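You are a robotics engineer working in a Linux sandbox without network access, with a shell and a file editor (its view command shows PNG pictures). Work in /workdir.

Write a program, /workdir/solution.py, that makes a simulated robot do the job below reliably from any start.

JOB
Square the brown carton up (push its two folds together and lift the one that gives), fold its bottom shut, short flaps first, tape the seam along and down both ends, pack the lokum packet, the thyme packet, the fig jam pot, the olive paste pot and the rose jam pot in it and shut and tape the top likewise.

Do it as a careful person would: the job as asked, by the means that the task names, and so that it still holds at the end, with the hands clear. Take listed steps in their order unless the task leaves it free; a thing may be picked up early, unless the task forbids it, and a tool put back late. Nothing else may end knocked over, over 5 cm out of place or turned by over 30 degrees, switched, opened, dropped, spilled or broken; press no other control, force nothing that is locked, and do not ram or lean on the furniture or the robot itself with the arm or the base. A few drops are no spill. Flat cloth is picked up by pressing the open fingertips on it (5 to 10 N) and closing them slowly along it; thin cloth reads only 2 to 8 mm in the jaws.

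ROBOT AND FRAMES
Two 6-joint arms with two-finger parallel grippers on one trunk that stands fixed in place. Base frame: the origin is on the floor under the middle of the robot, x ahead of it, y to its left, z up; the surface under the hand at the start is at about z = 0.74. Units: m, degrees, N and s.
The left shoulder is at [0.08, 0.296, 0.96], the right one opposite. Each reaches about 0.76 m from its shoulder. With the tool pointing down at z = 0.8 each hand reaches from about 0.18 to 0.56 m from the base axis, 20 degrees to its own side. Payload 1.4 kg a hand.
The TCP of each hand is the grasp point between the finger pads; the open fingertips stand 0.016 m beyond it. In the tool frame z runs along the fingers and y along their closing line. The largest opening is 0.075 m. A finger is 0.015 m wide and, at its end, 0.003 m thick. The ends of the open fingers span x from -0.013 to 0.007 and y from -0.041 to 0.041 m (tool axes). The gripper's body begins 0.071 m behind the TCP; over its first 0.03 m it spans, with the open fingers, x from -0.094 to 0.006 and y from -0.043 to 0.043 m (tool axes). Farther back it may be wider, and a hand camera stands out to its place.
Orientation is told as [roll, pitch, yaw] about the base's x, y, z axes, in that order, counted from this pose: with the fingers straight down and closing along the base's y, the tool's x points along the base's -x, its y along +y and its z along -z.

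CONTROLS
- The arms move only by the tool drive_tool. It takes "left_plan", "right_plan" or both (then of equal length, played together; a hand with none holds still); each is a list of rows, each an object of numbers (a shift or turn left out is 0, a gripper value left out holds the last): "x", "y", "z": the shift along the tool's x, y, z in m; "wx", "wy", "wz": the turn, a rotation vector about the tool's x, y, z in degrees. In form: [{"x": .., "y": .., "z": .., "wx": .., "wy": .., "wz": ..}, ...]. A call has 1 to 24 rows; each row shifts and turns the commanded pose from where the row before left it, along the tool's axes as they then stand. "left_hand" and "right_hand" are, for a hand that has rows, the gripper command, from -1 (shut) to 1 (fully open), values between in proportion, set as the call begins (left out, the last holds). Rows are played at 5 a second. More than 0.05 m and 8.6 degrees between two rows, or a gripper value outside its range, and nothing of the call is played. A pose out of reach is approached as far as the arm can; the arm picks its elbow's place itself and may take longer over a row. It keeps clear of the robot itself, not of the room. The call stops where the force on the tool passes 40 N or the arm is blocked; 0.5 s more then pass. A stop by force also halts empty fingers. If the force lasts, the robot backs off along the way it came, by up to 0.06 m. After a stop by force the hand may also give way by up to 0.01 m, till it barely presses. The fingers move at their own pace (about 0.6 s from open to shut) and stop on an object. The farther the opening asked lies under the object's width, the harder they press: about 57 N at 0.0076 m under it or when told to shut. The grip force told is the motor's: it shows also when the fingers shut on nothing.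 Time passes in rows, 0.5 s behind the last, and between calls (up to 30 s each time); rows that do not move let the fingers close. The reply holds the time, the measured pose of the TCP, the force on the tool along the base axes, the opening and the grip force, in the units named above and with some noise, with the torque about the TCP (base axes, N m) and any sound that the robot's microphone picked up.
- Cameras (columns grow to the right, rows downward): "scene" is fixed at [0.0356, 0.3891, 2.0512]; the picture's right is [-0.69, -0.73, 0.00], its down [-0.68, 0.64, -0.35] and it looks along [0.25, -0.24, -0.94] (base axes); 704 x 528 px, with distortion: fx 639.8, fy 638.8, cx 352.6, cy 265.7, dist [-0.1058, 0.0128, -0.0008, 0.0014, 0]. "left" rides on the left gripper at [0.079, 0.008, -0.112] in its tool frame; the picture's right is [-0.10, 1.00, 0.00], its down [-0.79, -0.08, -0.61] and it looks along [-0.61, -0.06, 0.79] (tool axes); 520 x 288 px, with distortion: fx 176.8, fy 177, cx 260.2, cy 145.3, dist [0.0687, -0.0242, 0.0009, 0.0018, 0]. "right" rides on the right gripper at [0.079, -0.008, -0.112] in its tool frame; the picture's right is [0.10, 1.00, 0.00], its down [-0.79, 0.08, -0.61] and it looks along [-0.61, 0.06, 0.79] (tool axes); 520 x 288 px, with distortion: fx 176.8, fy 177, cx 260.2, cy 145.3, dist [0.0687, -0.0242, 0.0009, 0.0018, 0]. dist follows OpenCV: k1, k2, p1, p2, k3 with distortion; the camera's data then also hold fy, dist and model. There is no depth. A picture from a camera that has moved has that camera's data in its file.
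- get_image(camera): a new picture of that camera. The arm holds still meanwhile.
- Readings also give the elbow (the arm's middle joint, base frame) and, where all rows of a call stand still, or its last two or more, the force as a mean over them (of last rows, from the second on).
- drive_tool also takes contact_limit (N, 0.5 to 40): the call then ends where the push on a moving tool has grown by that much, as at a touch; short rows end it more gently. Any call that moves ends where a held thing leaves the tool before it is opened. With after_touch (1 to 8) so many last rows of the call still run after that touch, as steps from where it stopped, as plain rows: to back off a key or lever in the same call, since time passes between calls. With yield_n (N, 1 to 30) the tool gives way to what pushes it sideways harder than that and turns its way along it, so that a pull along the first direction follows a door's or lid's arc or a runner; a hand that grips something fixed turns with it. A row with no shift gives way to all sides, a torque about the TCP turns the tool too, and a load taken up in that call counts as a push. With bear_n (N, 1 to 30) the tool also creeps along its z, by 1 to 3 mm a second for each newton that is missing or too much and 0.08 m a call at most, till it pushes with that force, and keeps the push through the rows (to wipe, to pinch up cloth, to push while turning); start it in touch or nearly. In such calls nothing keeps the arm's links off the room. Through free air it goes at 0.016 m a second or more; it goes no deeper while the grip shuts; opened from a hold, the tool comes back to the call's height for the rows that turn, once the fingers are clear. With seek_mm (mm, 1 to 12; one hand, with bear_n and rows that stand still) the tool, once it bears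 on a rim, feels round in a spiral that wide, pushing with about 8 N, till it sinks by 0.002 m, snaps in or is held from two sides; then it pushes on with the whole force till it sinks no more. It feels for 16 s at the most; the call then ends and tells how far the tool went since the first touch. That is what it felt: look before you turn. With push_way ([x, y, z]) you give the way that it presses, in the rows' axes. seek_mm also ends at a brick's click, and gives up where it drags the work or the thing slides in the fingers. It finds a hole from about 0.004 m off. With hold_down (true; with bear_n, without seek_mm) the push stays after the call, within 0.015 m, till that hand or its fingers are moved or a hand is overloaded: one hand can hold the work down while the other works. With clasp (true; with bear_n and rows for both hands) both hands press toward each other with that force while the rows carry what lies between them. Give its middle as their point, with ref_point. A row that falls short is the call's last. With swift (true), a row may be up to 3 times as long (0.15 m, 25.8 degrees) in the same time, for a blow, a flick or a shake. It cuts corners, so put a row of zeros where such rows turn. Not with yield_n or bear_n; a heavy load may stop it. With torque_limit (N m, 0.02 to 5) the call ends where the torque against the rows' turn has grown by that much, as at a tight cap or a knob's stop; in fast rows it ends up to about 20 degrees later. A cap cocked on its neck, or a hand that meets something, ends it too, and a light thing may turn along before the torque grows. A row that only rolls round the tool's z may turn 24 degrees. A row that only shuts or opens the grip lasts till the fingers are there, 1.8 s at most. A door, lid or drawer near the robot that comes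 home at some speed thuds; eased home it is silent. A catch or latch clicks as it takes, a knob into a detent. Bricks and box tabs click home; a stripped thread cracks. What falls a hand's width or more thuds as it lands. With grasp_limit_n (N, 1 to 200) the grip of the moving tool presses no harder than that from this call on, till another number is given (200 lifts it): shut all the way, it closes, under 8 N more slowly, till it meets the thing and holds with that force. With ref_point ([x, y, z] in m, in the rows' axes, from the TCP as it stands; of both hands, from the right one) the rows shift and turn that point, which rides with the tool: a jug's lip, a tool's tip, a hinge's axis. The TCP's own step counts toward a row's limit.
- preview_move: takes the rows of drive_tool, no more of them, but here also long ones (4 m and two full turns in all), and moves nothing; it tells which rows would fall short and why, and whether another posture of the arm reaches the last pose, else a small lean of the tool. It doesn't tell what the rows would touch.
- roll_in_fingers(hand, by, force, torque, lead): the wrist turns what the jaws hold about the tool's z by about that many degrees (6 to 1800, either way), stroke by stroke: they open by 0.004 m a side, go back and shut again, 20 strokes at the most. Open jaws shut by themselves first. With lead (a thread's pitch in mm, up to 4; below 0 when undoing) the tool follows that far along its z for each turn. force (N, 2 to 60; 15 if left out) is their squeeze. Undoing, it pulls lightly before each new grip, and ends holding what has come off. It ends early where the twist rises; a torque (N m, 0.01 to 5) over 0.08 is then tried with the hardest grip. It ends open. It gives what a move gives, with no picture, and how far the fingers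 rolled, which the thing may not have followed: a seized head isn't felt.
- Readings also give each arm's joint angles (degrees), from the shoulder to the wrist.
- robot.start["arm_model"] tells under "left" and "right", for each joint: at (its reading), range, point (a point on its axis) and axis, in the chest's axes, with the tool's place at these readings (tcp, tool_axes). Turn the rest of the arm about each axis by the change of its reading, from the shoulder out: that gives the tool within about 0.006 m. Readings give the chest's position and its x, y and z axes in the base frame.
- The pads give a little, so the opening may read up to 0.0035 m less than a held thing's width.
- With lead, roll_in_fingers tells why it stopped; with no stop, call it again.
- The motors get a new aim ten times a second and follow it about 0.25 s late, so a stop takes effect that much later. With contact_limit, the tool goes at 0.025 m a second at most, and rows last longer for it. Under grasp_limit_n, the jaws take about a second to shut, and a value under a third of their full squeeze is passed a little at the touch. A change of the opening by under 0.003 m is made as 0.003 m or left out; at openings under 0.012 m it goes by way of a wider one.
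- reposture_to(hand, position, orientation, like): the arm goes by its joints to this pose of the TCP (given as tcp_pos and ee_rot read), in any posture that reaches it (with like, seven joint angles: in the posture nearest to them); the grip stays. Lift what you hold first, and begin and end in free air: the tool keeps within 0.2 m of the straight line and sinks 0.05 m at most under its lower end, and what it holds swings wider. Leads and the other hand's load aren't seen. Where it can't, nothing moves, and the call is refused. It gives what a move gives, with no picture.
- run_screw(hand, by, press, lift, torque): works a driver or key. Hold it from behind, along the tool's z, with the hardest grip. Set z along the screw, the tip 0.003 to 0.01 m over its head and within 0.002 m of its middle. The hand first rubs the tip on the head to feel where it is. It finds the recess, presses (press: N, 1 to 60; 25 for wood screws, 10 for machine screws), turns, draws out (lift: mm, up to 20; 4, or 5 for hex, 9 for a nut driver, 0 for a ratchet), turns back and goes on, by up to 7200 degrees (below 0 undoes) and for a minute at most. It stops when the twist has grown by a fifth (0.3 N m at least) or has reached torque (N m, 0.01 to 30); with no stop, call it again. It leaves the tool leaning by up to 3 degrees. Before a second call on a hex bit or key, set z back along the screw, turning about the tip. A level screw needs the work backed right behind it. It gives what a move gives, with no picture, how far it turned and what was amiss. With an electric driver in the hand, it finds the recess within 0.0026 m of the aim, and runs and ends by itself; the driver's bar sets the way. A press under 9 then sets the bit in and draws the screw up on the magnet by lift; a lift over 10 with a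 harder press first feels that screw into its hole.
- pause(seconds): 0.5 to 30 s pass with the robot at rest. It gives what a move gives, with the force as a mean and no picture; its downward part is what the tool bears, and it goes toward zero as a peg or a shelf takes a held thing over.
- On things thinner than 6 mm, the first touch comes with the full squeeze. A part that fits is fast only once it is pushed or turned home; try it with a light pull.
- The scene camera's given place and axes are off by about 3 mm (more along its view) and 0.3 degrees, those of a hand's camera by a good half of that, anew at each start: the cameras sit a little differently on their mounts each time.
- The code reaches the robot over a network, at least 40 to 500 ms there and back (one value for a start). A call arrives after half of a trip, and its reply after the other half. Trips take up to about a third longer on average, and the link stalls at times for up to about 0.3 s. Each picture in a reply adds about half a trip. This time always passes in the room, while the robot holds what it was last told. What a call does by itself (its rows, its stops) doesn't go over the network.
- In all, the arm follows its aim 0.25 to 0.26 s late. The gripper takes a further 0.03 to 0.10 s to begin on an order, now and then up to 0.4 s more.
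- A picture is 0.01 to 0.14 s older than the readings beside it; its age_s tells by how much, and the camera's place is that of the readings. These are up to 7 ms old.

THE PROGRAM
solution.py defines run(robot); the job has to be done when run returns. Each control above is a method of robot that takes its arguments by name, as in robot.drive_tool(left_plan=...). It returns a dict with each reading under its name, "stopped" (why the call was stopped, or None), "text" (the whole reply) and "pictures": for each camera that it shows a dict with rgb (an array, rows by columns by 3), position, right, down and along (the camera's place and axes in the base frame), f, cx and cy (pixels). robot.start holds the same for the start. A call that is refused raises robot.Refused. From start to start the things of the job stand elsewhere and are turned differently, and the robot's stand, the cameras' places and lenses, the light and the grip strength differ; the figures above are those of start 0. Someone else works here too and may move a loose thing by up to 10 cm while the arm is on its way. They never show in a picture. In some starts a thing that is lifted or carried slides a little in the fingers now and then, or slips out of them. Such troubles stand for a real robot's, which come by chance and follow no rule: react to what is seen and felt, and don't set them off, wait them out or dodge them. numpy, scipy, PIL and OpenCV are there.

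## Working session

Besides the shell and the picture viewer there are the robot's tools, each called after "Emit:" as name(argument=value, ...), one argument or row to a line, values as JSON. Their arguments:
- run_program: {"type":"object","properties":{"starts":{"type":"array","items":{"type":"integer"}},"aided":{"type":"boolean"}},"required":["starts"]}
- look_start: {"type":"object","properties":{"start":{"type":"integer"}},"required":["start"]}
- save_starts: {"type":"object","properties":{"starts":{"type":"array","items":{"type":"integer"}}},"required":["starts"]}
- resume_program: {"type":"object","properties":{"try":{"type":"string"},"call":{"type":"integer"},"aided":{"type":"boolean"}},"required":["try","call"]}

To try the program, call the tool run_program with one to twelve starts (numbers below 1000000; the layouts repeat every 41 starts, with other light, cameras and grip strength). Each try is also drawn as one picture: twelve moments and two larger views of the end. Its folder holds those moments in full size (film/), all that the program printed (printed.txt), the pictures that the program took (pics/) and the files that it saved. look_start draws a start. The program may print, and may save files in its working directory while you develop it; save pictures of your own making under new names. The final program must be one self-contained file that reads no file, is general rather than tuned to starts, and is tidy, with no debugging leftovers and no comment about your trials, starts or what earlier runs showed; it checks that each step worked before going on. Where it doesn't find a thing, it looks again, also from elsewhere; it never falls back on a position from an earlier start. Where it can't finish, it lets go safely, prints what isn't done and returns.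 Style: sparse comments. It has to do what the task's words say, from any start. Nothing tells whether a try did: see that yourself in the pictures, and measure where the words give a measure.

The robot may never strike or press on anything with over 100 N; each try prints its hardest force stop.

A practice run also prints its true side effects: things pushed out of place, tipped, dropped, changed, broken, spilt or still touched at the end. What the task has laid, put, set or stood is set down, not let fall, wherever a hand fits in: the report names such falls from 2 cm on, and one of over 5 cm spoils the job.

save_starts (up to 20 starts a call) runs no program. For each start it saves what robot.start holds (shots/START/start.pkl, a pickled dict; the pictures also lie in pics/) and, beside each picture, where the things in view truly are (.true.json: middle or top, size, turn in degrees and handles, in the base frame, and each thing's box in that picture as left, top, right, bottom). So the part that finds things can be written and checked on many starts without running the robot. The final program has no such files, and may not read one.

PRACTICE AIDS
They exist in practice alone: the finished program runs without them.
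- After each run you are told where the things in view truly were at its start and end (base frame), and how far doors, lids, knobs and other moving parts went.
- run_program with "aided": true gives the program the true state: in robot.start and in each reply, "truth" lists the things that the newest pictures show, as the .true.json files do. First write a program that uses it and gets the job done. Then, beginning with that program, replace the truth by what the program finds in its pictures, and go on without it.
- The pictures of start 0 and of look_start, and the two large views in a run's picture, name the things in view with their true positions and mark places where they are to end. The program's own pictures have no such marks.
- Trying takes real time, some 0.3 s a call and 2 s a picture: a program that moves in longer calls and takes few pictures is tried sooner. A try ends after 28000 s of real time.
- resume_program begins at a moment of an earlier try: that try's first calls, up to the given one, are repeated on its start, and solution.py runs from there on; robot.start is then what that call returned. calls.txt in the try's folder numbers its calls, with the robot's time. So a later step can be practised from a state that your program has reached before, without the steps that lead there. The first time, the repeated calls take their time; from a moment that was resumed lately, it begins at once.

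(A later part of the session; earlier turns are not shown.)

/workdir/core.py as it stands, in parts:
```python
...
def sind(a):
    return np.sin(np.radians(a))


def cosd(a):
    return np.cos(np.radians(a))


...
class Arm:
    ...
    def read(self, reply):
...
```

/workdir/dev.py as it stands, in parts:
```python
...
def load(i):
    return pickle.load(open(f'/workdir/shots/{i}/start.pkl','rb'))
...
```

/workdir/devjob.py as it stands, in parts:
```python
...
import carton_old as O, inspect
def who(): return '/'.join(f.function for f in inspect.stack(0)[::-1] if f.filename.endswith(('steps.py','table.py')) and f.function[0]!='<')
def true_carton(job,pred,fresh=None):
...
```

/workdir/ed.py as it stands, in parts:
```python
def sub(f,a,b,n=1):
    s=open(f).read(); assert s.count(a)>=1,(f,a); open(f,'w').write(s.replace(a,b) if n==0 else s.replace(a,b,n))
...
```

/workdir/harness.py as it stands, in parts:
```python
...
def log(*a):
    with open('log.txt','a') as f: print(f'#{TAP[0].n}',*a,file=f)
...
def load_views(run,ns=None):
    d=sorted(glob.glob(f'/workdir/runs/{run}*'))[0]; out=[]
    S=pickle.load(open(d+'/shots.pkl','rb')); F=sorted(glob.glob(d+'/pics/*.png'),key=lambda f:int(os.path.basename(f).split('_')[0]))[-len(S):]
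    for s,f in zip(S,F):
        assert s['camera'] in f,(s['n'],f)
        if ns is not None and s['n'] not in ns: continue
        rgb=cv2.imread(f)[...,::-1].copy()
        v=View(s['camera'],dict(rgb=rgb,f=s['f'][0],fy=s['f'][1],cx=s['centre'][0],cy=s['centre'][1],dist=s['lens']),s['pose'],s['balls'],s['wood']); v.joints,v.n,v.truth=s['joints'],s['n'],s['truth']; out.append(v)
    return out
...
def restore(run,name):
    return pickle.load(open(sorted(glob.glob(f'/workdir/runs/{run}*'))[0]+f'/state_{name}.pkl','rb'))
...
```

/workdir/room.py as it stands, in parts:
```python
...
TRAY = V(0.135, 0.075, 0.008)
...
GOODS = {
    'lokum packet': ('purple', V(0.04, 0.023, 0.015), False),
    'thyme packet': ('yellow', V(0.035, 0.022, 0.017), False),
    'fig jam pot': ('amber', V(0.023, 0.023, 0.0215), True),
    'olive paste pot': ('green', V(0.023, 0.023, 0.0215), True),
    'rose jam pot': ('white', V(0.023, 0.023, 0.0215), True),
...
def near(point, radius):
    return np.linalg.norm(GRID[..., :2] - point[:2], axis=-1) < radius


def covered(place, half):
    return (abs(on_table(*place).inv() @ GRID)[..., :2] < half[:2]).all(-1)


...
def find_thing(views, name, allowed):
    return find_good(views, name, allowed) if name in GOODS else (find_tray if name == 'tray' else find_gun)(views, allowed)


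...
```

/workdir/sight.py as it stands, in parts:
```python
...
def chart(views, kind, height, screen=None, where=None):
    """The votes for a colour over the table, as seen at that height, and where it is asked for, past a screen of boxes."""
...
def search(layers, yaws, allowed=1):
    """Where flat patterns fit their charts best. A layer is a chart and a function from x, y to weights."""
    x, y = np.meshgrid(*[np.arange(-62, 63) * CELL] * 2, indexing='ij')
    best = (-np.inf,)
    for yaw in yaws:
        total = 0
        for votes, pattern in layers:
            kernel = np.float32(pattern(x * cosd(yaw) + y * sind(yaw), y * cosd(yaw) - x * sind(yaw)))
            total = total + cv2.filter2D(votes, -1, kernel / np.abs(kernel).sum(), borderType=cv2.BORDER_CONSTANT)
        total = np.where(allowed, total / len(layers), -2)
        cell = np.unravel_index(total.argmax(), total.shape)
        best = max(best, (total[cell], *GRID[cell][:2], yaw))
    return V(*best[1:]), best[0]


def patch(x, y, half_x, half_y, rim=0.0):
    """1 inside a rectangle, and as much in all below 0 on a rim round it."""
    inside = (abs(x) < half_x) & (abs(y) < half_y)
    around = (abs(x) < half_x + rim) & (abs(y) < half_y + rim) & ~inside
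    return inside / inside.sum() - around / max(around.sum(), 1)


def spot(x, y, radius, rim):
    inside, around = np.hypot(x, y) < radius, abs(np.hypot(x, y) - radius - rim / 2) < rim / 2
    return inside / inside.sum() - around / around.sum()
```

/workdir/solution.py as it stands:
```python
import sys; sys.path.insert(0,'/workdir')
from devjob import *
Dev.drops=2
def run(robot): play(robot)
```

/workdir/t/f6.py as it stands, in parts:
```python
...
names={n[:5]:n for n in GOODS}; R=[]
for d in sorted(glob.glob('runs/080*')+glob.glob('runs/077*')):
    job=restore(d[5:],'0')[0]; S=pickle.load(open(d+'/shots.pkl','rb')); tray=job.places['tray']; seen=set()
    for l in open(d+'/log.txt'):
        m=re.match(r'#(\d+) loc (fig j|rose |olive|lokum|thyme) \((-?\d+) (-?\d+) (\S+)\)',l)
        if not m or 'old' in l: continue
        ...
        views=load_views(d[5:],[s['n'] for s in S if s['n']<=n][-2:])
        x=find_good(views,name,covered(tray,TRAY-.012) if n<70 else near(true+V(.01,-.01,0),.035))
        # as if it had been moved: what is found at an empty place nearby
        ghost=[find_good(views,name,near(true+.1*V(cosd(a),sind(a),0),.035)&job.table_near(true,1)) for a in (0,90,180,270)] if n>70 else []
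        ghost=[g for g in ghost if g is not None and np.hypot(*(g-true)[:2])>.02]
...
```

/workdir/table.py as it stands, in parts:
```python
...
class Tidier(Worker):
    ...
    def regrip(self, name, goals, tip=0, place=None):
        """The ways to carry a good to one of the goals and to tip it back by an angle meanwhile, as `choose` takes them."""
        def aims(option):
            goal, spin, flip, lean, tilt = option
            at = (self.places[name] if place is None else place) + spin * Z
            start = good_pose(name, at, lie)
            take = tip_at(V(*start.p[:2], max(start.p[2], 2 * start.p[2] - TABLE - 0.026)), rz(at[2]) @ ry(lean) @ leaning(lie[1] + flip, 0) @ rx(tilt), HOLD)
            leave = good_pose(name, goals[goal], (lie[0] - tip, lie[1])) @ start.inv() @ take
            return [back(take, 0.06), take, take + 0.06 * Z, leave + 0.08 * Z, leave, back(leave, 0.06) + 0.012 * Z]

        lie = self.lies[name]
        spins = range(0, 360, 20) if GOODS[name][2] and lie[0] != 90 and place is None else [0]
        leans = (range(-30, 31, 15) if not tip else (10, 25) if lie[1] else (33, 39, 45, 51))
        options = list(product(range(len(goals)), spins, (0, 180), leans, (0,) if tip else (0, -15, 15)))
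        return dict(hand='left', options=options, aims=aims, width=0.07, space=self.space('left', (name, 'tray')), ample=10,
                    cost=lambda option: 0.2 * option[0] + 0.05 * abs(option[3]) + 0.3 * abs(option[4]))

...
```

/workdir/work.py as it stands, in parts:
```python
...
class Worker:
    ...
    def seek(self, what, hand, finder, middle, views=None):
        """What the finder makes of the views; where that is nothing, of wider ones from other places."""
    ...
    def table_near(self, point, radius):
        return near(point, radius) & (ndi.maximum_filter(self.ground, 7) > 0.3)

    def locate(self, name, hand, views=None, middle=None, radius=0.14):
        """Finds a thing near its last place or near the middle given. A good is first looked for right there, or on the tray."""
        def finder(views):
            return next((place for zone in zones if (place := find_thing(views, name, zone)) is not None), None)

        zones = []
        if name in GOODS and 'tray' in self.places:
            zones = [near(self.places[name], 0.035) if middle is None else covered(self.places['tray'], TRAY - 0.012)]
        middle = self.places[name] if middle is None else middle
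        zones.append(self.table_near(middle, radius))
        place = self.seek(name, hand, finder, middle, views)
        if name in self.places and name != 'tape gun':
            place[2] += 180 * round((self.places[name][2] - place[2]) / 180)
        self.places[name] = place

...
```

```bash
cd /workdir; cat > t/f7.py <<'E'
import sys; sys.path.insert(0,'/workdir')
from harness import *
names={n[:5]:n for n in GOODS}; R=[]
def sc(views,name,allowed):
    colour, half, is_round = GOODS[name]
    return search([(votes, lambda u, v: spot(u, v, half[0], 0.012) if is_round else patch(u, v, *half[:2] + 0.004, 0.016))],[0] if is_round else range(0, 180, 15), allowed)
for d in sorted(glob.glob('runs/080*')+glob.glob('runs/077*')):
    job=restore(d[5:],'0')[0]; S=pickle.load(open(d+'/shots.pkl','rb')); tray=job.places['tray']; seen=set()
    for l in open(d+'/log.txt'):
        m=re.match(r'#(\d+) loc (fig j|rose |olive|lokum|thyme) \((-?\d+) (-?\d+) (\S+)\)',l)
        if not m or 'old' in l: continue
        n=int(m[1]); true=V(int(m[3]),int(m[4]),0)/1000; name=names[m[2]]
        if n<70: continue
        views=load_views(d[5:],[s['n'] for s in S if s['n']<=n][-2:])
        colour, half, is_round = GOODS[name]
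        votes = ndi.grey_closing(chart(views, colour, 0.002 + 2 * half[2] if is_round else 1.5 * half[2]), 5)
        t=sc(views,name,near(true,.02))[1]; g,gs=sc(views,name,job.table_near(true,.16)&~near(true,.045))
        R.append((name[:3],d[5:].replace('_start','.'),n,round(t,2),round(gs,2),round(1000*np.hypot(*(g-true)[:2]))))
for k in ('lok','thy','fig','oli','ros'):
    r=[x for x in R if x[0]==k]; print(k,len(r),'true',np.percentile([x[3] for x in r],[0,10,50]),'ghost',np.percentile([x[4] for x in r],[50,90,100]),sorted(r,key=lambda x:x[3]-x[4])[:3])
E
time python t/f7.py
```

```text
lok 20 true [0.56  0.644 0.82 ] ghost [0.325 0.381 0.4  ] [('lok', '080.59', 534, np.float32(0.56), np.float32(0.4), 48), ('lok', '080.51', 648, np.float32(0.59), np.float32(0.33), 131), ('lok', '080.57', 537, np.float32(0.7), np.float32(0.33), 46)]
thy 17 true [0.68  0.732 0.81 ] ghost [0.28  0.344 0.36 ] [('thy', '077.8', 614, np.float32(0.68), np.float32(0.3), 120), ('thy', '077.3', 537, np.float32(0.77), np.float32(0.36), 45), ('thy', '077.5', 524, np.float32(0.72), np.float32(0.28), 116)]
fig 17 true [0.    0.414 0.65 ] ghost [0.24 0.45 0.51] [('fig', '077.3', 599, np.float32(-0.0), np.float32(0.37), 159), ('fig', '080.51', 703, np.float32(0.27), np.float32(0.31), 110), ('fig', '080.63', 576, np.float32(0.65), np.float32(0.51), 86)]
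oli 18 true [0.46  0.554 0.695] ghost [0.215 0.31  0.32 ] [('oli', '077.8', 690, np.float32(0.46), np.float32(0.18), 149), ('oli', '080.51', 749, np.float32(0.56), np.float32(0.23), 122), ('oli', '080.59', 815, np.float32(0.58), np.float32(0.24), 149)]
ros 18 true [0.51  0.531 0.735] ghost [0.27 0.39 0.58] [('ros', '077.9', 621, np.float32(0.51), np.float32(0.58), 93), ('ros', '077.11', 566, np.float32(0.68), np.float32(0.53), 160), ('ros', '077.21', 552, np.float32(0.51), np.float32(0.28), 144)]
real	0m18.429s
user	0m17.869s
sys	0m0.613s
```

```bash
cd /workdir; cat ed.py; cat > t/e1.py <<'E'
import sys; sys.path.insert(0,'/workdir')
from ed import *
sub('sight.py','''A layer is a chart and a function from x, y to weights."""''','''A layer is a chart and a function from x, y to weights; allowed tells how likely each place is."""''')
sub('sight.py',"np.where(allowed, total / len(layers), -2)","np.where(allowed, allowed * total / len(layers), -2)")
sub('room.py',"""range(0, 180, 15), allowed)
    if score < 0.2:""","""range(0, 180, 15), allowed)
    if score < 0.33:""")
s=open('work.py').read()
a=s.index('        """Finds a thing near its last place'); b=s.index("        if name in self.places and name != 'tape gun':")
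s=s[:a]+'''        """Finds a thing near its last place or near the middle given. A good is most likely right there, or on the tray."""
        likely = 0
        if name in GOODS and 'tray' in self.places:
            likely = near(self.places[name], 0.035) if middle is None else covered(self.places['tray'], TRAY - 0.012)
        middle = self.places[name] if middle is None else middle
        allowed = np.maximum(self.table_near(middle, radius), 1.35 * likely)
        place = self.seek(name, hand, lambda views: find_thing(views, name, allowed), middle, views)
'''+s[b:]
open('work.py','w').write(s)
s=open('t/f6.py').read()
s=s.replace("covered(tray,TRAY-.012) if n<70 else near(true+V(.01,-.01,0),.035))","np.maximum(job.table_near(true,.14),1.35*(covered(tray,TRAY-.012) if n<70 else near(true+V(.01,-.01,0),.035))))")
s=s.replace("near(true+.1*V(cosd(a),sind(a),0),.035)&job.table_near(true,1))","np.maximum(1.35*near(true+.1*V(cosd(a),sind(a),0),.035),job.table_near(true+.1*V(cosd(a),sind(a),0),.14)))")
open('t/f6.py','w').write(s)
E
python t/e1.py; time python t/f6.py
```

```text
def sub(f,a,b,n=1):
    s=open(f).read(); assert s.count(a)>=1,(f,a); open(f,'w').write(s.replace(a,b) if n==0 else s.replace(a,b,n))
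def between(f,a,b,new):
    s=open(f).read(); i=s.index(a); j=s.index(b,i+1) if b else len(s); open(f,'w').write(s[:i]+new+s[j:])
177 [ 5.   9.4 93.2] [('lok', '077.21', 60, 999, 0), ('fig', '077.3', 599, 124, 1), ('lok', '077.8', 62, 999, 0), ('lok', '077.9', 58, 999, 0), ('ros', '077.9', 621, 12, 3), ('ros', '080.59', 60, 14, 0), ('lok', '080.60', 59, 999, 0), ('lok', '080.61', 58, 999, 0), ('fig', '080.63', 576, 4, 1)]
real	1m2.838s
user	1m2.749s
sys	0m1.549s
```

```bash
cd /workdir; cat > t/e1.py <<'E'
import sys; sys.path.insert(0,'/workdir')
from ed import *
sub('table.py',"leans = (range(-30, 31, 15) if not tip","leans = (range(-45, 46, 15) if not tip")
sub('table.py',"(0,) if tip else (0, -15, 15)))","(0,) if tip else (0, -15, 15, -30, 30)))")
E
python t/e1.py; cp stub.py solution.py; cat solution.py; cat lq.sh; timeout 500 python dry.py 23 2>&1 | tail -5
```

```text
import sys; sys.path.insert(0,'/workdir')
from devjob import *
def run(robot): play(robot)
#!/bin/bash
# lq.sh run [tail]: only what went wrong, then the last lines
for d in runs/$1*; do echo "--- $d $(grep -E '==' $d/log.txt | awk '{printf "%s:%s ",$3,substr($1,2)}') $(grep -E '==' $d/log.txt | tail -1 | cut -d' ' -f4-)"
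grep -E 'BAD|STOP|REFUSED|TXT|choose|RETRY' $d/log.txt | grep -v -E 'heard: (rip|snap)(, (rip|snap))*$' | sed 's/err \[/[/; s/  */ /g' | cut -c1-${W:-130} | head -${N:-12}
if grep -q -E 'EXC|GAVE' $d/log.txt; then echo ...; grep -v -e '^    ' -e Traceback -e '^$' -e ' roll ' -e '  w ' -e 'harness.py' -e 'devjob.py' -e 'heard: rip$' $d/log.txt | tail -${2:-8} | sed 's/err \[/[/; s/  */ /g; s/ File "\/workdir\// /; s/", line / /' | cut -c1-${W:-130}; fi; done
```

Emit:
run_program(
  starts=[44,94,102,23,24,25,26,27],
  aided=true,
)

```text
start 44: the program ran to its end; ended at 1320 s after 873 calls; force stops 0; side effects: none; picture: runs/081_start44/film.png
truly, at the start (base frame, m): brown carton middle [0.555, -0.207, 0.742], turned -119.0 degrees; lokum packet middle [0.678, 0.186, 0.759], turned 162.0 degrees; brown carton inside top [0.516, -0.186, 0.813], turned -119.0 degrees; thyme packet middle [0.564, 0.223, 0.761], turned 162.0 degrees; fig jam pot middle [0.683, 0.103, 0.765], turned 162.0 degrees; olive paste pot middle [0.607, 0.127, 0.765], turned 162.0 degrees; rose jam pot middle [0.531, 0.152, 0.765], turned 162.0 degrees; brown carton back bottom flap middle [0.411, -0.287, 0.751], turned to 0.0 degrees (shut 90.0, open 0.0); brown carton front bottom flap middle [0.479, -0.165, 0.742], turned to 0.0 degrees (shut 90.0, open 0.0); brown carton left bottom flap middle [0.497, -0.141, 0.748], turned to 0.0 degrees (shut 90.0, open 0.0); brown carton back wall middle [0.486, -0.33, 0.751], turned to 178.0 degrees (shut 90.0, open 0.0); brown carton left wall middle [0.569, -0.181, 0.748], turned to 2.0 degrees (shut 90.0, open 0.0); brown carton back top flap middle [0.562, -0.372, 0.751], turned to 0.0 degrees (shut 90.0,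 open 0.0); brown carton left top flap middle [0.641, -0.221, 0.748], turned to 0.0 degrees (shut 90.0, open 0.0); brown carton front top flap middle [0.63, -0.25, 0.742], turned to 0.0 degrees (shut 90.0, open 0.0)
truly, at the end (base frame, m): brown carton middle [0.374, -0.129, 0.792], turned 137.0 degrees; red tape gun middle [0.558, -0.604, 0.769], turned 12.0 degrees
truly, parts that move: brown carton back bottom flap turns from 90 (shut) to 0 (open) degrees: 0 at the start, -2.9 to 90.6 on the way, 90 at the end; brown carton front bottom flap turns from 90 (shut) to 0 (open) degrees: 0 at the start, -3.1 to 90.3 on the way, 90 at the end; brown carton left bottom flap turns from 90 (shut) to 0 (open) degrees: 0 at the start, 0 to 143.2 on the way, 89.7 at the end; brown carton back wall turns from 90 (shut) to 0 (open) degrees: 178 at the start, 65.1 to 178 on the way, 92.8 at the end; brown carton left wall turns from 90 (shut) to 0 (open) degrees: 2 at the start, 2 to 114.9 on the way, 87.2 at the end; brown carton back top flap turns from 90 (shut) to 0 (open) degrees: 0 at the start, -1.7 to 90.6 on the way, 90.3 at the end; brown carton left top flap turns from 90 (shut) to 0 (open) degrees: 0 at the start, -67.3 to 123.4 on the way, 90 at the end; brown carton front top flap turns from 90 (shut) to 0 (open) degrees: 0 at the start, -2.6 to 90.2 on the way, 90.1 at the end

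start 94: the program ran to its end; ended at 1728 s after 845 calls; force stops 0; side effects: none; picture: runs/081_start94/film.png
truly, at the start (base frame, m): brown carton middle [0.509, -0.209, 0.742], turned -113.0 degrees; lokum packet middle [0.566, 0.074, 0.759], turned 22.0 degrees; brown carton inside top [0.468, -0.192, 0.813], turned -113.0 degrees; thyme packet middle [0.677, 0.118, 0.761], turned 22.0 degrees; fig jam pot middle [0.509, 0.135, 0.765], turned 22.0 degrees; olive paste pot middle [0.583, 0.165, 0.765], turned 22.0 degrees; rose jam pot middle [0.658, 0.194, 0.765], turned 22.0 degrees; brown carton front bottom flap middle [0.429, -0.176, 0.742], turned to 0.0 degrees (shut 90.0, open 0.0); brown carton left bottom flap middle [0.444, -0.15, 0.748], turned to 0.0 degrees (shut 90.0, open 0.0); brown carton back bottom flap middle [0.375, -0.305, 0.751], turned to 0.0 degrees (shut 90.0, open 0.0); brown carton left wall middle [0.52, -0.182, 0.748], turned to 2.0 degrees (shut 90.0, open 0.0); brown carton back wall middle [0.455, -0.338, 0.751], turned to 178.0 degrees (shut 90.0, open 0.0); brown carton left top flap middle [0.596, -0.213, 0.748], turned to 0.0 degrees (shut 90.0, open 0.0); brown carton front top flap middle [0.588, -0.243, 0.742], turned to 0.0 degrees (shut 90.0, open 0.0); brown carton back top flap middle [0.534, -0.372, 0.751], turned to 0.0 degrees (shut 90.0, open 0.0)
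truly, at the end (base frame, m): brown carton middle [0.371, -0.131, 0.792], turned 137.0 degrees
truly, parts that move: brown carton front bottom flap turns from 90 (shut) to 0 (open) degrees: 0 at the start, -3.5 to 90.3 on the way, 90 at the end; brown carton left bottom flap turns from 90 (shut) to 0 (open) degrees: 0 at the start, 0 to 143.1 on the way, 89.7 at the end; brown carton back bottom flap turns from 90 (shut) to 0 (open) degrees: 0 at the start, -2.7 to 90.7 on the way, 90 at the end; brown carton left wall turns from 90 (shut) to 0 (open) degrees: 2 at the start, 2 to 115.1 on the way, 87.2 at the end; brown carton back wall turns from 90 (shut) to 0 (open) degrees: 178 at the start, 64.9 to 178 on the way, 92.8 at the end; brown carton left top flap turns from 90 (shut) to 0 (open) degrees: 0 at the start, -71.8 to 120.3 on the way, 90 at the end; brown carton front top flap turns from 90 (shut) to 0 (open) degrees: 0 at the start, -3.3 to 90.3 on the way, 90.3 at the end; brown carton back top flap turns from 90 (shut) to 0 (open) degrees: 0 at the start, -2.1 to 90.5 on the way, 90.3 at the end

start 102: the program ran to its end; ended at 1380 s after 873 calls; force stops 0; side effects: none; picture: runs/081_start102/film.png
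truly, at the start (base frame, m): brown carton middle [0.504, -0.127, 0.742], turned -119.0 degrees; lokum packet middle [0.743, 0.311, 0.759], turned -161.0 degrees; brown carton inside top [0.465, -0.105, 0.813], turned -119.0 degrees; thyme packet middle [0.629, 0.272, 0.761], turned -161.0 degrees; fig jam pot middle [0.796, 0.247, 0.765], turned -161.0 degrees; olive paste pot middle [0.721, 0.221, 0.765], turned -161.0 degrees; rose jam pot middle [0.645, 0.195, 0.765], turned -161.0 degrees; brown carton back bottom flap middle [0.361, -0.208, 0.751], turned to 0.0 degrees (shut 90.0, open 0.0); brown carton front bottom flap middle [0.428, -0.085, 0.742], turned to 0.0 degrees (shut 90.0, open 0.0); brown carton left bottom flap middle [0.446, -0.061, 0.748], turned to 0.0 degrees (shut 90.0, open 0.0); brown carton back wall middle [0.437, -0.25, 0.751], turned to 178.0 degrees (shut 90.0, open 0.0); brown carton left wall middle [0.519, -0.1, 0.748], turned to 2.0 degrees (shut 90.0, open 0.0); brown carton back top flap middle [0.513, -0.291, 0.751], turned to 0.0 degrees (shut 90.0, open 0.0); brown carton front top flap middle [0.58, -0.168, 0.742], turned to 0.0 degrees (shut 90.0, open 0.0); brown carton left top flap middle [0.591, -0.14, 0.748], turned to 0.0 degrees (shut 90.0, open 0.0)
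truly, at the end (base frame, m): brown carton middle [0.373, -0.131, 0.792], turned 137.0 degrees
truly, parts that move: brown carton back bottom flap turns from 90 (shut) to 0 (open) degrees: 0 at the start, -2.8 to 90.7 on the way, 90 at the end; brown carton front bottom flap turns from 90 (shut) to 0 (open) degrees: 0 at the start, -3 to 90.3 on the way, 90 at the end; brown carton left bottom flap turns from 90 (shut) to 0 (open) degrees: 0 at the start, 0 to 145.3 on the way, 89.7 at the end; brown carton back wall turns from 90 (shut) to 0 (open) degrees: 178 at the start, 65.7 to 178 on the way, 92.8 at the end; brown carton left wall turns from 90 (shut) to 0 (open) degrees: 2 at the start, 2 to 114.3 on the way, 87.2 at the end; brown carton back top flap turns from 90 (shut) to 0 (open) degrees: 0 at the start, -1.7 to 90.7 on the way, 90.3 at the end; brown carton front top flap turns from 90 (shut) to 0 (open) degrees: 0 at the start, -2.9 to 90.3 on the way, 90.3 at the end; brown carton left top flap turns from 90 (shut) to 0 (open) degrees: 0 at the start, -69.6 to 125.5 on the way, 90 at the end

start 23: the program ran to its end; ended at 1726 s after 1088 calls; force stops 0; side effects: w gifts was pushed out of place; picture: runs/081_start23/film.png
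truly, at the start (base frame, m): brown carton middle [0.502, -0.218, 0.742], turned -105.0 degrees; lokum packet middle [0.583, 0.041, 0.759], turned 101.0 degrees; brown carton inside top [0.459, -0.207, 0.813], turned -105.0 degrees; thyme packet middle [0.56, 0.159, 0.761], turned 101.0 degrees; fig jam pot middle [0.512, -0.003, 0.765], turned 101.0 degrees; olive paste pot middle [0.497, 0.075, 0.765], turned 101.0 degrees; rose jam pot middle [0.482, 0.154, 0.765], turned 101.0 degrees; brown carton left bottom flap middle [0.43, -0.168, 0.748], turned to 0.0 degrees (shut 90.0, open 0.0); brown carton front bottom flap middle [0.419, -0.196, 0.742], turned to 0.0 degrees (shut 90.0, open 0.0); brown carton back bottom flap middle [0.382, -0.331, 0.751], turned to 0.0 degrees (shut 90.0, open 0.0); brown carton left wall middle [0.51, -0.189, 0.748], turned to 2.0 degrees (shut 90.0, open 0.0); brown carton back wall middle [0.466, -0.353, 0.751], turned to 178.0 degrees (shut 90.0, open 0.0); brown carton left top flap middle [0.59, -0.21, 0.748], turned to 0.0 degrees (shut 90.0, open 0.0); brown carton front top flap middle [0.586, -0.241, 0.742], turned to 0.0 degrees (shut 90.0, open 0.0); brown carton back top flap middle [0.549, -0.376, 0.751], turned to 0.0 degrees (shut 90.0, open 0.0); cream gift tray middle [0.531, 0.097, 0.746], turned 101.0 degrees
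truly, at the end (base frame, m): brown carton middle [0.382, -0.189, 0.792], turned 140.0 degrees; cream gift tray middle [0.482, 0.255, 0.746], turned 143.0 degrees; brown carton right wall middle [0.346, -0.066, 0.792], turned to 87.2 degrees (shut 90.0, open 0.0); brown carton right top flap middle [0.375, -0.088, 0.839], turned to 90.0 degrees (shut 90.0, open 0.0); brown carton back wall middle [0.468, -0.074, 0.792], turned to 92.8 degrees (shut 90.0, open 0.0); brown carton back top flap middle [0.445, -0.101, 0.843], turned to 90.3 degrees (shut 90.0, open 0.0); red tape gun middle [0.566, -0.615, 0.769], turned 18.0 degrees; brown carton front top flap middle [0.404, -0.161, 0.843], turned to 90.3 degrees (shut 90.0, open 0.0)
truly, parts that move: brown carton left bottom flap turns from 90 (shut) to 0 (open) degrees: 0 at the start, 0 to 146 on the way, 89.7 at the end; brown carton front bottom flap turns from 90 (shut) to 0 (open) degrees: 0 at the start, -3.8 to 90.3 on the way, 90 at the end; brown carton back bottom flap turns from 90 (shut) to 0 (open) degrees: 0 at the start, -3.1 to 90.7 on the way, 90 at the end; brown carton left wall turns from 90 (shut) to 0 (open) degrees: 2 at the start, 2 to 114.4 on the way, 87.2 at the end; brown carton back wall turns from 90 (shut) to 0 (open) degrees: 178 at the start, 65.6 to 178 on the way, 92.8 at the end; brown carton left top flap turns from 90 (shut) to 0 (open) degrees: 0 at the start, -72.3 to 128.3 on the way, 90 at the end; brown carton front top flap turns from 90 (shut) to 0 (open) degrees: 0 at the start, -2.5 to 90.3 on the way, 90.3 at the end; brown carton back top flap turns from 90 (shut) to 0 (open) degrees: 0 at the start, -3 to 90.7 on the way, 90.3 at the end
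EXC Trouble(Trouble('the tray does not get to its place'))

start 24: the program ran to its end; ended at 1375 s after 860 calls; force stops 0; side effects: none; picture: runs/081_start24/film.png
truly, at the start (base frame, m): brown carton middle [0.498, -0.184, 0.742], turned -113.0 degrees; lokum packet middle [0.647, 0.276, 0.759], turned -160.0 degrees; brown carton inside top [0.457, -0.166, 0.813], turned -113.0 degrees; thyme packet middle [0.534, 0.235, 0.761], turned -160.0 degrees; fig jam pot middle [0.701, 0.212, 0.765], turned -160.0 degrees; olive paste pot middle [0.626, 0.185, 0.765], turned -160.0 degrees; rose jam pot middle [0.551, 0.158, 0.765], turned -160.0 degrees; brown carton front bottom flap middle [0.419, -0.15, 0.742], turned to 0.0 degrees (shut 90.0, open 0.0); brown carton left bottom flap middle [0.434, -0.124, 0.748], turned to 0.0 degrees (shut 90.0, open 0.0); brown carton back bottom flap middle [0.364, -0.279, 0.751], turned to 0.0 degrees (shut 90.0, open 0.0); brown carton left wall middle [0.51, -0.156, 0.748], turned to 2.0 degrees (shut 90.0, open 0.0); brown carton back wall middle [0.443, -0.313, 0.751], turned to 178.0 degrees (shut 90.0, open 0.0); brown carton left top flap middle [0.586, -0.189, 0.748], turned to 0.0 degrees (shut 90.0, open 0.0); brown carton front top flap middle [0.578, -0.218, 0.742], turned to 0.0 degrees (shut 90.0, open 0.0); brown carton back top flap middle [0.523, -0.347, 0.751], turned to 0.0 degrees (shut 90.0, open 0.0)
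truly, at the end (base frame, m): brown carton middle [0.371, -0.139, 0.792], turned 135.0 degrees; red tape gun middle [0.563, -0.595, 0.769], turned 10.0 degrees
truly, parts that move: brown carton front bottom flap turns from 90 (shut) to 0 (open) degrees: 0 at the start, -3.1 to 90.3 on the way, 90 at the end; brown carton left bottom flap turns from 90 (shut) to 0 (open) degrees: 0 at the start, 0 to 144.6 on the way, 89.7 at the end; brown carton back bottom flap turns from 90 (shut) to 0 (open) degrees: 0 at the start, -2.7 to 90.6 on the way, 90 at the end; brown carton left wall turns from 90 (shut) to 0 (open) degrees: 2 at the start, 2 to 115.6 on the way, 87.2 at the end; brown carton back wall turns from 90 (shut) to 0 (open) degrees: 178 at the start, 64.4 to 178 on the way, 92.8 at the end; brown carton left top flap turns from 90 (shut) to 0 (open) degrees: 0 at the start, -67.8 to 124.9 on the way, 90 at the end; brown carton front top flap turns from 90 (shut) to 0 (open) degrees: 0 at the start, -3 to 90.3 on the way, 90.3 at the end; brown carton back top flap turns from 90 (shut) to 0 (open) degrees: 0 at the start, -4.3 to 90.6 on the way, 90.3 at the end

start 25: the program ran to its end; ended at 1401 s after 814 calls; force stops 0; side effects: none; picture: runs/081_start25/film.png
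truly, at the start (base frame, m): brown carton middle [0.429, -0.182, 0.742], turned -88.0 degrees; lokum packet middle [0.47, 0.178, 0.759], turned 3.0 degrees; brown carton inside top [0.385, -0.183, 0.813], turned -88.0 degrees; thyme packet middle [0.59, 0.185, 0.761], turned 3.0 degrees; fig jam pot middle [0.436, 0.254, 0.765], turned 3.0 degrees; olive paste pot middle [0.515, 0.258, 0.765], turned 3.0 degrees; rose jam pot middle [0.595, 0.263, 0.765], turned 3.0 degrees; brown carton left bottom flap middle [0.346, -0.154, 0.748], turned to 0.0 degrees (shut 90.0, open 0.0); brown carton front bottom flap middle [0.343, -0.184, 0.742], turned to 0.0 degrees (shut 90.0, open 0.0); brown carton left wall middle [0.429, -0.152, 0.748], turned to 2.0 degrees (shut 90.0, open 0.0); brown carton back bottom flap middle [0.347, -0.324, 0.751], turned to 0.0 degrees (shut 90.0, open 0.0); brown carton left top flap middle [0.511, -0.149, 0.748], turned to 0.0 degrees (shut 90.0, open 0.0); brown carton front top flap middle [0.516, -0.179, 0.742], turned to 0.0 degrees (shut 90.0, open 0.0); brown carton back wall middle [0.434, -0.322, 0.751], turned to 178.0 degrees (shut 90.0, open 0.0); brown carton back top flap middle [0.52, -0.319, 0.751], turned to 0.0 degrees (shut 90.0, open 0.0); cream gift tray middle [0.533, 0.221, 0.746], turned 3.0 degrees
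truly, at the end (base frame, m): brown carton middle [0.375, -0.131, 0.792], turned 136.0 degrees; red tape gun middle [0.486, -0.552, 0.769], turned 0.0 degrees
truly, parts that move: brown carton left bottom flap turns from 90 (shut) to 0 (open) degrees: 0 at the start, -0.3 to 149 on the way, 89.7 at the end; brown carton front bottom flap turns from 90 (shut) to 0 (open) degrees: 0 at the start, -3.3 to 90.2 on the way, 90 at the end; brown carton left wall turns from 90 (shut) to 0 (open) degrees: 2 at the start, 2 to 115.4 on the way, 87.2 at the end; brown carton back bottom flap turns from 90 (shut) to 0 (open) degrees: 0 at the start, -3.9 to 90.5 on the way, 90 at the end; brown carton left top flap turns from 90 (shut) to 0 (open) degrees: 0 at the start, -71.2 to 122.8 on the way, 90 at the end; brown carton front top flap turns from 90 (shut) to 0 (open) degrees: 0 at the start, -3.1 to 90.3 on the way, 90.2 at the end; brown carton back wall turns from 90 (shut) to 0 (open) degrees: 178 at the start, 64.6 to 178 on the way, 92.8 at the end; brown carton back top flap turns from 90 (shut) to 0 (open) degrees: 0 at the start, -0.5 to 90.5 on the way, 90.3 at the end

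start 26: the program ran to its end; ended at 1275 s after 826 calls; force stops 0; side effects: none; picture: runs/081_start26/film.png
truly, at the start (base frame, m): brown carton middle [0.381, -0.13, 0.742], turned -60.0 degrees; lokum packet middle [0.562, 0.155, 0.759], turned 61.0 degrees; brown carton inside top [0.342, -0.152, 0.813], turned -60.0 degrees; thyme packet middle [0.621, 0.26, 0.761], turned 61.0 degrees; fig jam pot middle [0.48, 0.166, 0.765], turned 61.0 degrees; olive paste pot middle [0.519, 0.236, 0.765], turned 61.0 degrees; rose jam pot middle [0.557, 0.306, 0.765], turned 61.0 degrees; brown carton left wall middle [0.366, -0.104, 0.748], turned to 2.0 degrees (shut 90.0, open 0.0); brown carton left bottom flap middle [0.295, -0.145, 0.748], turned to 0.0 degrees (shut 90.0, open 0.0); brown carton front bottom flap middle [0.306, -0.173, 0.742], turned to 0.0 degrees (shut 90.0, open 0.0); brown carton left top flap middle [0.438, -0.063, 0.748], turned to 0.0 degrees (shut 90.0, open 0.0); brown carton front top flap middle [0.456, -0.088, 0.742], turned to 0.0 degrees (shut 90.0, open 0.0); brown carton back wall middle [0.45, -0.252, 0.751], turned to 178.0 degrees (shut 90.0, open 0.0); brown carton back bottom flap middle [0.375, -0.295, 0.751], turned to 0.0 degrees (shut 90.0, open 0.0); cream gift tray middle [0.559, 0.231, 0.746], turned 61.0 degrees; brown carton back top flap middle [0.525, -0.209, 0.751], turned to 0.0 degrees (shut 90.0, open 0.0)
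truly, at the end (base frame, m): brown carton middle [0.362, -0.132, 0.792], turned 136.0 degrees; red tape gun middle [0.481, -0.499, 0.769], turned -5.0 degrees
truly, parts that move: brown carton left wall turns from 90 (shut) to 0 (open) degrees: 2 at the start, 2 to 115.1 on the way, 87.2 at the end; brown carton left bottom flap turns from 90 (shut) to 0 (open) degrees: 0 at the start, 0 to 150.1 on the way, 89.7 at the end; brown carton front bottom flap turns from 90 (shut) to 0 (open) degrees: 0 at the start, -3.2 to 90.3 on the way, 90 at the end; brown carton left top flap turns from 90 (shut) to 0 (open) degrees: 0 at the start, -66.6 to 120.7 on the way, 90 at the end; brown carton front top flap turns from 90 (shut) to 0 (open) degrees: 0 at the start, -3.1 to 90.4 on the way, 90.3 at the end; brown carton back wall turns from 90 (shut) to 0 (open) degrees: 178 at the start, 64.9 to 178 on the way, 92.8 at the end; brown carton back bottom flap turns from 90 (shut) to 0 (open) degrees: 0 at the start, -3.1 to 90.4 on the way, 90 at the end; brown carton back top flap turns from 90 (shut) to 0 (open) degrees: 0 at the start, -4.3 to 90.4 on the way, 90.3 at the end

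start 27: the program ran to its end; ended at 1349 s after 786 calls; force stops 0; side effects: none; picture: runs/081_start27/film.png
truly, at the start (base frame, m): brown carton middle [0.454, -0.133, 0.742], turned -103.0 degrees; lokum packet middle [0.582, 0.32, 0.759], turned 171.0 degrees; brown carton inside top [0.411, -0.123, 0.813], turned -103.0 degrees; thyme packet middle [0.463, 0.338, 0.761], turned 171.0 degrees; fig jam pot middle [0.6, 0.238, 0.765], turned 171.0 degrees; olive paste pot middle [0.521, 0.25, 0.765], turned 171.0 degrees; rose jam pot middle [0.442, 0.262, 0.765], turned 171.0 degrees; brown carton left bottom flap middle [0.38, -0.085, 0.748], turned to 0.0 degrees (shut 90.0, open 0.0); brown carton front bottom flap middle [0.37, -0.114, 0.742], turned to 0.0 degrees (shut 90.0, open 0.0); brown carton left wall middle [0.461, -0.104, 0.748], turned to 2.0 degrees (shut 90.0, open 0.0); brown carton back bottom flap middle [0.339, -0.25, 0.751], turned to 0.0 degrees (shut 90.0, open 0.0); brown carton back wall middle [0.423, -0.269, 0.751], turned to 178.0 degrees (shut 90.0, open 0.0); brown carton left top flap middle [0.541, -0.122, 0.748], turned to 0.0 degrees (shut 90.0, open 0.0); brown carton front top flap middle [0.538, -0.152, 0.742], turned to 0.0 degrees (shut 90.0, open 0.0); brown carton back top flap middle [0.507, -0.288, 0.751], turned to 0.0 degrees (shut 90.0, open 0.0); cream gift tray middle [0.512, 0.29, 0.746], turned 171.0 degrees
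truly, at the end (base frame, m): brown carton middle [0.364, -0.138, 0.792], turned 136.0 degrees; red tape gun middle [0.537, -0.484, 0.769], turned -7.0 degrees
truly, parts that move: brown carton left bottom flap turns from 90 (shut) to 0 (open) degrees: 0 at the start, -0.2 to 150.8 on the way, 89.7 at the end; brown carton front bottom flap turns from 90 (shut) to 0 (open) degrees: 0 at the start, -2.8 to 90.3 on the way, 90 at the end; brown carton left wall turns from 90 (shut) to 0 (open) degrees: 2 at the start, 2 to 115.9 on the way, 87.2 at the end; brown carton back bottom flap turns from 90 (shut) to 0 (open) degrees: 0 at the start, -3 to 90.6 on the way, 90 at the end; brown carton back wall turns from 90 (shut) to 0 (open) degrees: 178 at the start, 64.1 to 178 on the way, 92.8 at the end; brown carton left top flap turns from 90 (shut) to 0 (open) degrees: 0 at the start, -69.1 to 127.7 on the way, 90 at the end; brown carton front top flap turns from 90 (shut) to 0 (open) degrees: 0 at the start, -3.2 to 90.3 on the way, 90.3 at the end; brown carton back top flap turns from 90 (shut) to 0 (open) degrees: 0 at the start, -4.4 to 90.7 on the way, 90.3 at the end
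```

```bash
cd /workdir; N=14 W=200 ./lq.sh 081 14
```

```text
--- runs/081_start102 0:59 1:79 2:160 3:217 4:289 5:391 6:437 7:629 8:657 9:736 10:823 11:873  t=1380 cpu=86 real=1862 rss=507
#489 RETRY what the hand held has slipped out pack_good:659/take_good:67/take_good:159/lift:102/move:62/move:50/move:373 s(384 -28 44.7) 93 -1,-39,1,-39 [('thyme packet', [563, 180, 761], -88.0, 0)]
#798 TXT right hand out of reach, approached as far as the arm can: row 3 (row 3: the arm would meet the other arm; short by 0.004 m and 1.0 degrees) | heard: snap (30, 23, 11)
--- runs/081_start23 0:59 1:93 2:170 3:227 4:298 5:406 6:453 7:600 8:629 9:710 10:797  t=1349 cpu=83 real=1848 rss=497
#771 TXT right hand out of reach, approached as far as the arm can: row 4 (row 4: the arm would meet the other arm; short by 0.008 m and 2.0 degrees) | heard: snap (28, 21, 5)
#884 RETRY the tray does not get to its place put_back:707/slide_tray:213/slide:179 s(425 -115 48.1) 93 90,90,90,90 []
#962 RETRY the tray does not get to its place put_back:707/slide_tray:213/slide:179 s(425 -131 50.4) 93 90,90,90,90 []
#1025 RETRY the tray does not get to its place put_back:707/slide_tray:213/slide:179 s(425 -131 50.4) 93 90,90,90,90 []
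#1044 STOP stopped in row 2 (left hand): the held thing left the tool; the commanded pose is now the measured one
#1088 RETRY the tray does not get to its place put_back:707/slide_tray:213/slide:179 s(425 -131 50.4) 93 90,90,90,90 []
...
#1065 loc tray (482 255 143.0) err (-2 -2 -0.4) 
#1065 opt slide [0.0, 0.0, 0.02, -1.0]
#1073 loc tray (482 255 143.0) err (-2 -2 -0.4) 
#1076 loc tray (482 255 143.0) err (-2 -2 -0.4) 
#1076 opt slide [0.0, 0.0, 0.02, -1.0]
#1085 loc tray (482 255 143.0) err (-2 -2 -0.4) 
#1088 RETRY the tray does not get to its place put_back:707/slide_tray:213/slide:179 s(425 -131 50.4) 93 90,90,90,90 []
#1088 EXC py 707, in put_back
 table.py 213, in slide_tray
 table.py 179, in slide
core.Trouble: the tray does not get to its place
The above exception was the direct cause of the following exception:
 steps.py 752, in do
core.Trouble: the tray does not get to its place
--- runs/081_start24 0:60 1:78 2:172 3:230 4:302 5:408 6:453 7:611 8:642 9:723 10:812 11:860  t=1375 cpu=82 real=1821 rss=501
#786 TXT right hand out of reach, approached as far as the arm can: row 2 (row 2: the arm would meet the other arm; short by 0.005 m and 2.0 degrees) | heard: snap (21, 23, 11)
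--- runs/081_start25 0:59 1:78 2:135 3:192 4:263 5:374 6:420 7:565 8:598 9:680 10:769 11:814  t=1400 cpu=78 real=1865 rss=500
#744 TXT right hand out of reach, approached as far as the arm can: row 2 (row 2: the arm would meet the other arm; short by 0.005 m and 2.0 degrees) | heard: snap (25, 23, 11)
--- runs/081_start26 0:60 1:83 2:168 3:225 4:297 5:401 6:442 7:584 8:613 9:693 10:778 11:826  t=1275 cpu=79 real=1725 rss=507
#376 TXT right hand out of reach, approached as far as the arm can: row 1 (row 1: the arm would meet the other arm; short by 0.005 m and 2.0 degrees) (28, 25, 6)
#754 TXT right hand out of reach, approached as far as the arm can: row 3 (row 3: the arm would meet the other arm; short by 0.005 m and 2.0 degrees) | heard: snap (16, 23, 11)
--- runs/081_start27 0:60 1:60 2:147 3:203 4:276 5:377 6:420 7:570 8:600 9:682 10:763 11:786  t=1349 cpu=78 real=1829 rss=496
--- runs/081_start44 0:58 1:80 2:201 3:258 4:331 5:441 6:487 7:631 8:658 9:738 10:826 11:873  t=1320 cpu=83 real=1785 rss=496
#800 TXT right hand out of reach, approached as far as the arm can: row 4 (row 4: the arm would meet the other arm; short by 0.007 m and 2.0 degrees) | heard: snap (21, 25, 6)
--- runs/081_start94 0:59 1:83 2:167 3:223 4:296 5:403 6:450 7:598 8:632 9:712 10:798 11:845  t=1728 cpu=81 real=2226 rss=496
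```

```bash
cd /workdir; sed -n '/== 10/,$p' runs/081_start23/log.txt | grep -v '^ ' | cut -c1-150 | head -48; grep -E 'loc tray|opt slide' runs/081_start23/log.txt | head -8 | cut -c1-120; sed -n '/^class Rig/,$p' core.py
```

```text
#797 == 10 t=1349 cpu=83 real=1848 rss=497
#800 loc tape  (526 -574 29.0) err (-6 3 -1.0)  
#800 opt slide [-0.11, 35.0, -1.0]
#817 loc tape  (566 -615 18.0) err (-2 3 -0.8)  
#821 see drag s(423 -77 46.0) 93 90,90,90,90 err [-4, 0] [-0.  1.]  
#821 opt drag [0.02, 0.02, 90.0, 0.0]
#833 see drag s(425 -115 48.3) 93 90,90,90,90 err [-4, 0] [-0.  1.]  
#838 loc tray (485 253 143.0) err (-1 -2 0.0)  
#838 opt slide [0.0, 0.0, 0.02, -1.0]
#849 loc tray (485 253 143.0) err (-2 -2 0.1)  
#852 loc tray (485 253 143.0) err (-2 -2 0.1)  
#852 opt slide [0.0, 0.0, 0.02, -1.0]
#860 loc tray (485 253 143.0) err (-2 -2 0.0)  
#863 loc tray (485 253 143.0) err (-2 -2 0.1)  
#863 opt slide [0.0, 0.0, 0.02, -1.0]
#871 loc tray (485 253 143.0) err (-2 -2 0.0)  
#874 loc tray (485 253 143.0) err (-2 -2 0.0)  
#874 opt slide [0.0, 0.0, 0.02, -1.0]
#881 loc tray (484 254 143.0) err (-2 -2 -0.2)  
#884 RETRY the tray does not get to its place put_back:707/slide_tray:213/slide:179 s(425 -115 48.1) 93 90,90,90,90 []
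#893 over s(420 -113 48.0) 94 90,90,90,90 true s(425 -115 48.2) 93 90,90,90,90
#894 recovered
#899 see drag s(425 -115 48.2) 93 90,90,90,90 err [-4, 0] [-0.  1.]  
#899 opt drag [0.02, 0.02, 60.0, 0.0]
#911 see drag s(425 -131 50.5) 93 90,90,90,90 err [-4, 0] [0. 0.]  
#916 loc tray (484 254 143.0) err (-2 -1 -0.2)  
#916 opt slide [0.0, 0.0, 0.02, -1.0]
#924 loc tray (484 254 143.0) err (-3 -2 -0.2)  
#927 loc tray (484 254 143.0) err (-2 -2 -0.2)  
#927 opt slide [0.0, 0.0, 0.02, -1.0]
#934 loc tray (484 254 143.0) err (-2 -1 -0.2)  
#937 loc tray (484 254 143.0) err (-3 -1 -0.1)  
#937 opt slide [0.0, 0.0, 0.02, -1.0]
#945 loc tray (484 254 143.0) err (-3 -2 -0.1)  
#948 loc tray (484 254 143.0) err (-3 -2 -0.1)  
#948 opt slide [0.0, 0.0, 0.02, -1.0]
#959 loc tray (484 254 143.0) err (-3 -2 -0.1)  
#962 RETRY the tray does not get to its place put_back:707/slide_tray:213/slide:179 s(425 -131 50.4) 93 90,90,90,90 []
#971 over s(421 -130 49.9) 94 90,90,90,90 true s(425 -131 50.4) 93 90,90,90,90
#972 recovered
#976 loc tray (484 254 143.0) err (-2 -1 -0.3)  
#976 opt slide [0.0, 0.0, 0.02, -1.0]
#986 loc tray (484 254 143.0) err (-3 -1 -0.2)  
#989 loc tray (484 254 143.0) err (-3 -2 -0.2)  
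#989 opt slide [0.0, 0.0, 0.02, -1.0]
#997 loc tray (484 254 143.0) err (-3 -2 -0.1)  
#1000 loc tray (484 254 143.0) err (-2 -2 -0.2)  
#1000 opt slide [0.0, 0.0, 0.02, -1.0]
#59 loc tray (531 97 101.0) err (-4 -1 0.1)  
#62 loc tray (531 97 101.0) err (-3 -1 -0.1)  
#62 opt slide [0.0, 0.0, 0.02, -1.0]
#74 loc tray (531 97 101.0) err (-4 -0 -0.2)  
#77 loc tray (531 97 101.0) err (-4 -0 -0.2)  
#77 opt slide [0.0, 0.0, 0.02, -1.0]
#93 loc tray (485 253 143.0) err (-2 -2 0.1)  
#301 opt slide [-0.08, 35.0, -1.0]
class Rig:
    def __init__(self, robot):
        self.robot = robot
        self.arms = {hand: Arm(hand) for hand in SIDE}
        self.left, self.right = self.arms['left'], self.arms['right']
        self.take(robot.start)
        for arm in self.arms.values():
            arm.restart()

    def take(self, reply):
        self.reply = reply
        for arm in self.arms.values():
            arm.read(reply)

    def between(self, hand, a, b, t, joints):
        if joints:
            arm = self.arms[hand]
            pose = arm.forward((1 - t) * arm.solve(a.pose) + t * arm.solve(b.pose))
        else:
            pose = a.pose.toward(b.pose, t)
        return Aim(pose, a.force + t * (b.force - a.force), b.at if b.force.any() else a.at)

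    def move(self, left=None, right=None, speed=0.15, spin=35, joints=False, wait=0, grip=None, **options):
        """Takes the hands through their aims, both in step. False if the robot stopped short."""
        ways = {hand: [a if isinstance(a, Aim) else Aim(a) for a in (way if isinstance(way, list) else [way])]
                for hand, way in (('left', left), ('right', right)) if way is not None}
        state = {hand: (self.arms[hand].aim, self.arms[hand].sent, self.arms[hand].wanted, self.arms[hand].drag)
                 for hand in ways}
        firsts = {hand: self.arms[hand].command(aim, *rest)[0] for hand, (aim, _, *rest) in state.items()}
        steps, count = [], int(max(max(state[hand][1].gap(first) / V(0.015, 3)) for hand, first in firsts.items()))
        for todo in range(count, 0, -1):
            new = {hand: (aim, sent.toward(firsts[hand], 1 / todo), *rest) for hand, (aim, sent, *rest) in state.items()}
            steps.append(({hand: row(state[hand][1], new[hand][1]) for hand in ways}, new))
            state = new
        for k in range(len(next(iter(ways.values())))):
            count = 1
            for hand, way in ways.items():
                shift, angle = state[hand][0].pose.gap(way[k].pose)
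                push = np.linalg.norm(state[hand][0].force - way[k].force)
                count = max(count, int(np.ceil(max(5 * shift / speed, 5 * angle / spin, push / 3) - 1e-6)))
            for _ in range(12):
                now, part = state, []
                for i in range(1, count + 1):
                    new = {}
                    for hand, way in ways.items():
                        aim = self.between(hand, state[hand][0], way[k], i / count, joints)
                        new[hand] = (aim,) + self.arms[hand].command(aim, *now[hand][2:])
                    part.append(({hand: row(now[hand][1], new[hand][1]) for hand in ways}, new))
                    worst = max(max(now[hand][1].gap(new[hand][1]) / V(0.048, 8.4)) for hand in ways)
                    now = new
                    if worst > 1:
                        break
                else:
                    break
                count = int(count * 1.3) + 1
            else:
                raise Trouble('the arm has no way there')
            steps += part
            state = now
        steps += [({hand: {'x': 0.0} for hand in ways}, state)] * wait
        size = int(np.ceil(len(steps) / np.ceil(len(steps) / 24)))
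        for first in range(0, len(steps), size):
            part = steps[first:first + size]
            call = {hand + '_plan': [rows[hand] for rows, _ in part] for hand in ways}
            call.update({hand + '_hand': float(np.clip(width / 0.0375 - 1, -1, 1)) for hand, width in (grip or {}).items()})
            self.take(self.robot.drive_tool(**call, **options))
            if self.reply['stopped']:
                for hand in ways:
                    self.arms[hand].restart()
                if 'left the tool' in self.reply['stopped']:
                    raise Slipped('what the hand held has slipped out')
                return False
            short = re.findall(r'(left|right) hand out of reach\D*(\d+).*?short by ([\d.]+) m and ([\d.]+)', self.reply['text'])
            for hand in ways:
                arm = self.arms[hand]
                for _, played in part[:int(short[0][1])] if short else part:
                    before = arm.sent
                    arm.aim, arm.sent, arm.wanted, arm.drag = played[hand]
                for name, _, shift, angle in short:
                    if name == hand:
                        length, turned = arm.sent.gap(before)
                        arm.sent = arm.sent.toward(before, min(1, (float(shift) + 0.003 * float(angle)) / (length + 0.003 * turned + 1e-9)))
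                        arm.astray = True
            if any(self.arms[hand].width < 0.5 * self.arms[hand].carries for hand in ways):
                raise Slipped('what the hand held has slipped out')
            if short:
                return False
        return True

    def anchor(self, hand):
        """In free air: makes the motors' aim known again after a row fell short."""
        arm = self.arms[hand]
        pose = arm.said
        rot = Rotation.from_matrix(pose.R @ DOWN).as_euler('xyz', degrees=True)
        try:
            self.take(self.robot.reposture_to(hand=hand, position=pose.p.tolist(), orientation=rot.tolist(),
                                              like=np.insert(arm.q, 2, 0).tolist()))
        except self.robot.Refused:
            return
        arm.restart()
        arm.sent = pose

    def jaws(self, hand, width, force=None):
        options = {} if force is None else {'grasp_limit_n': force}
        self.move(**{hand: self.arms[hand].aim}, wait=3 if force is None else 6, grip={hand: width}, **options)
        return self.arms[hand].width

    def settle(self, *hands):
        """In free air: takes out what is left of the joints' error."""
        for hand in hands:
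            arm = self.arms[hand]
            error = arm.wanted - arm.q
            far = np.abs(error) > 0.15
            same = np.sign(error) == np.sign(arm.drag)
            arm.trim = np.clip(arm.trim + np.where(far & same, error, 0.5 * error * far), -1.5, 1.5)
            arm.drag = np.where(far, np.sign(error) * FRICTION, arm.drag)
        self.move(**{hand: self.arms[hand].aim for hand in hands}, wait=1)
```

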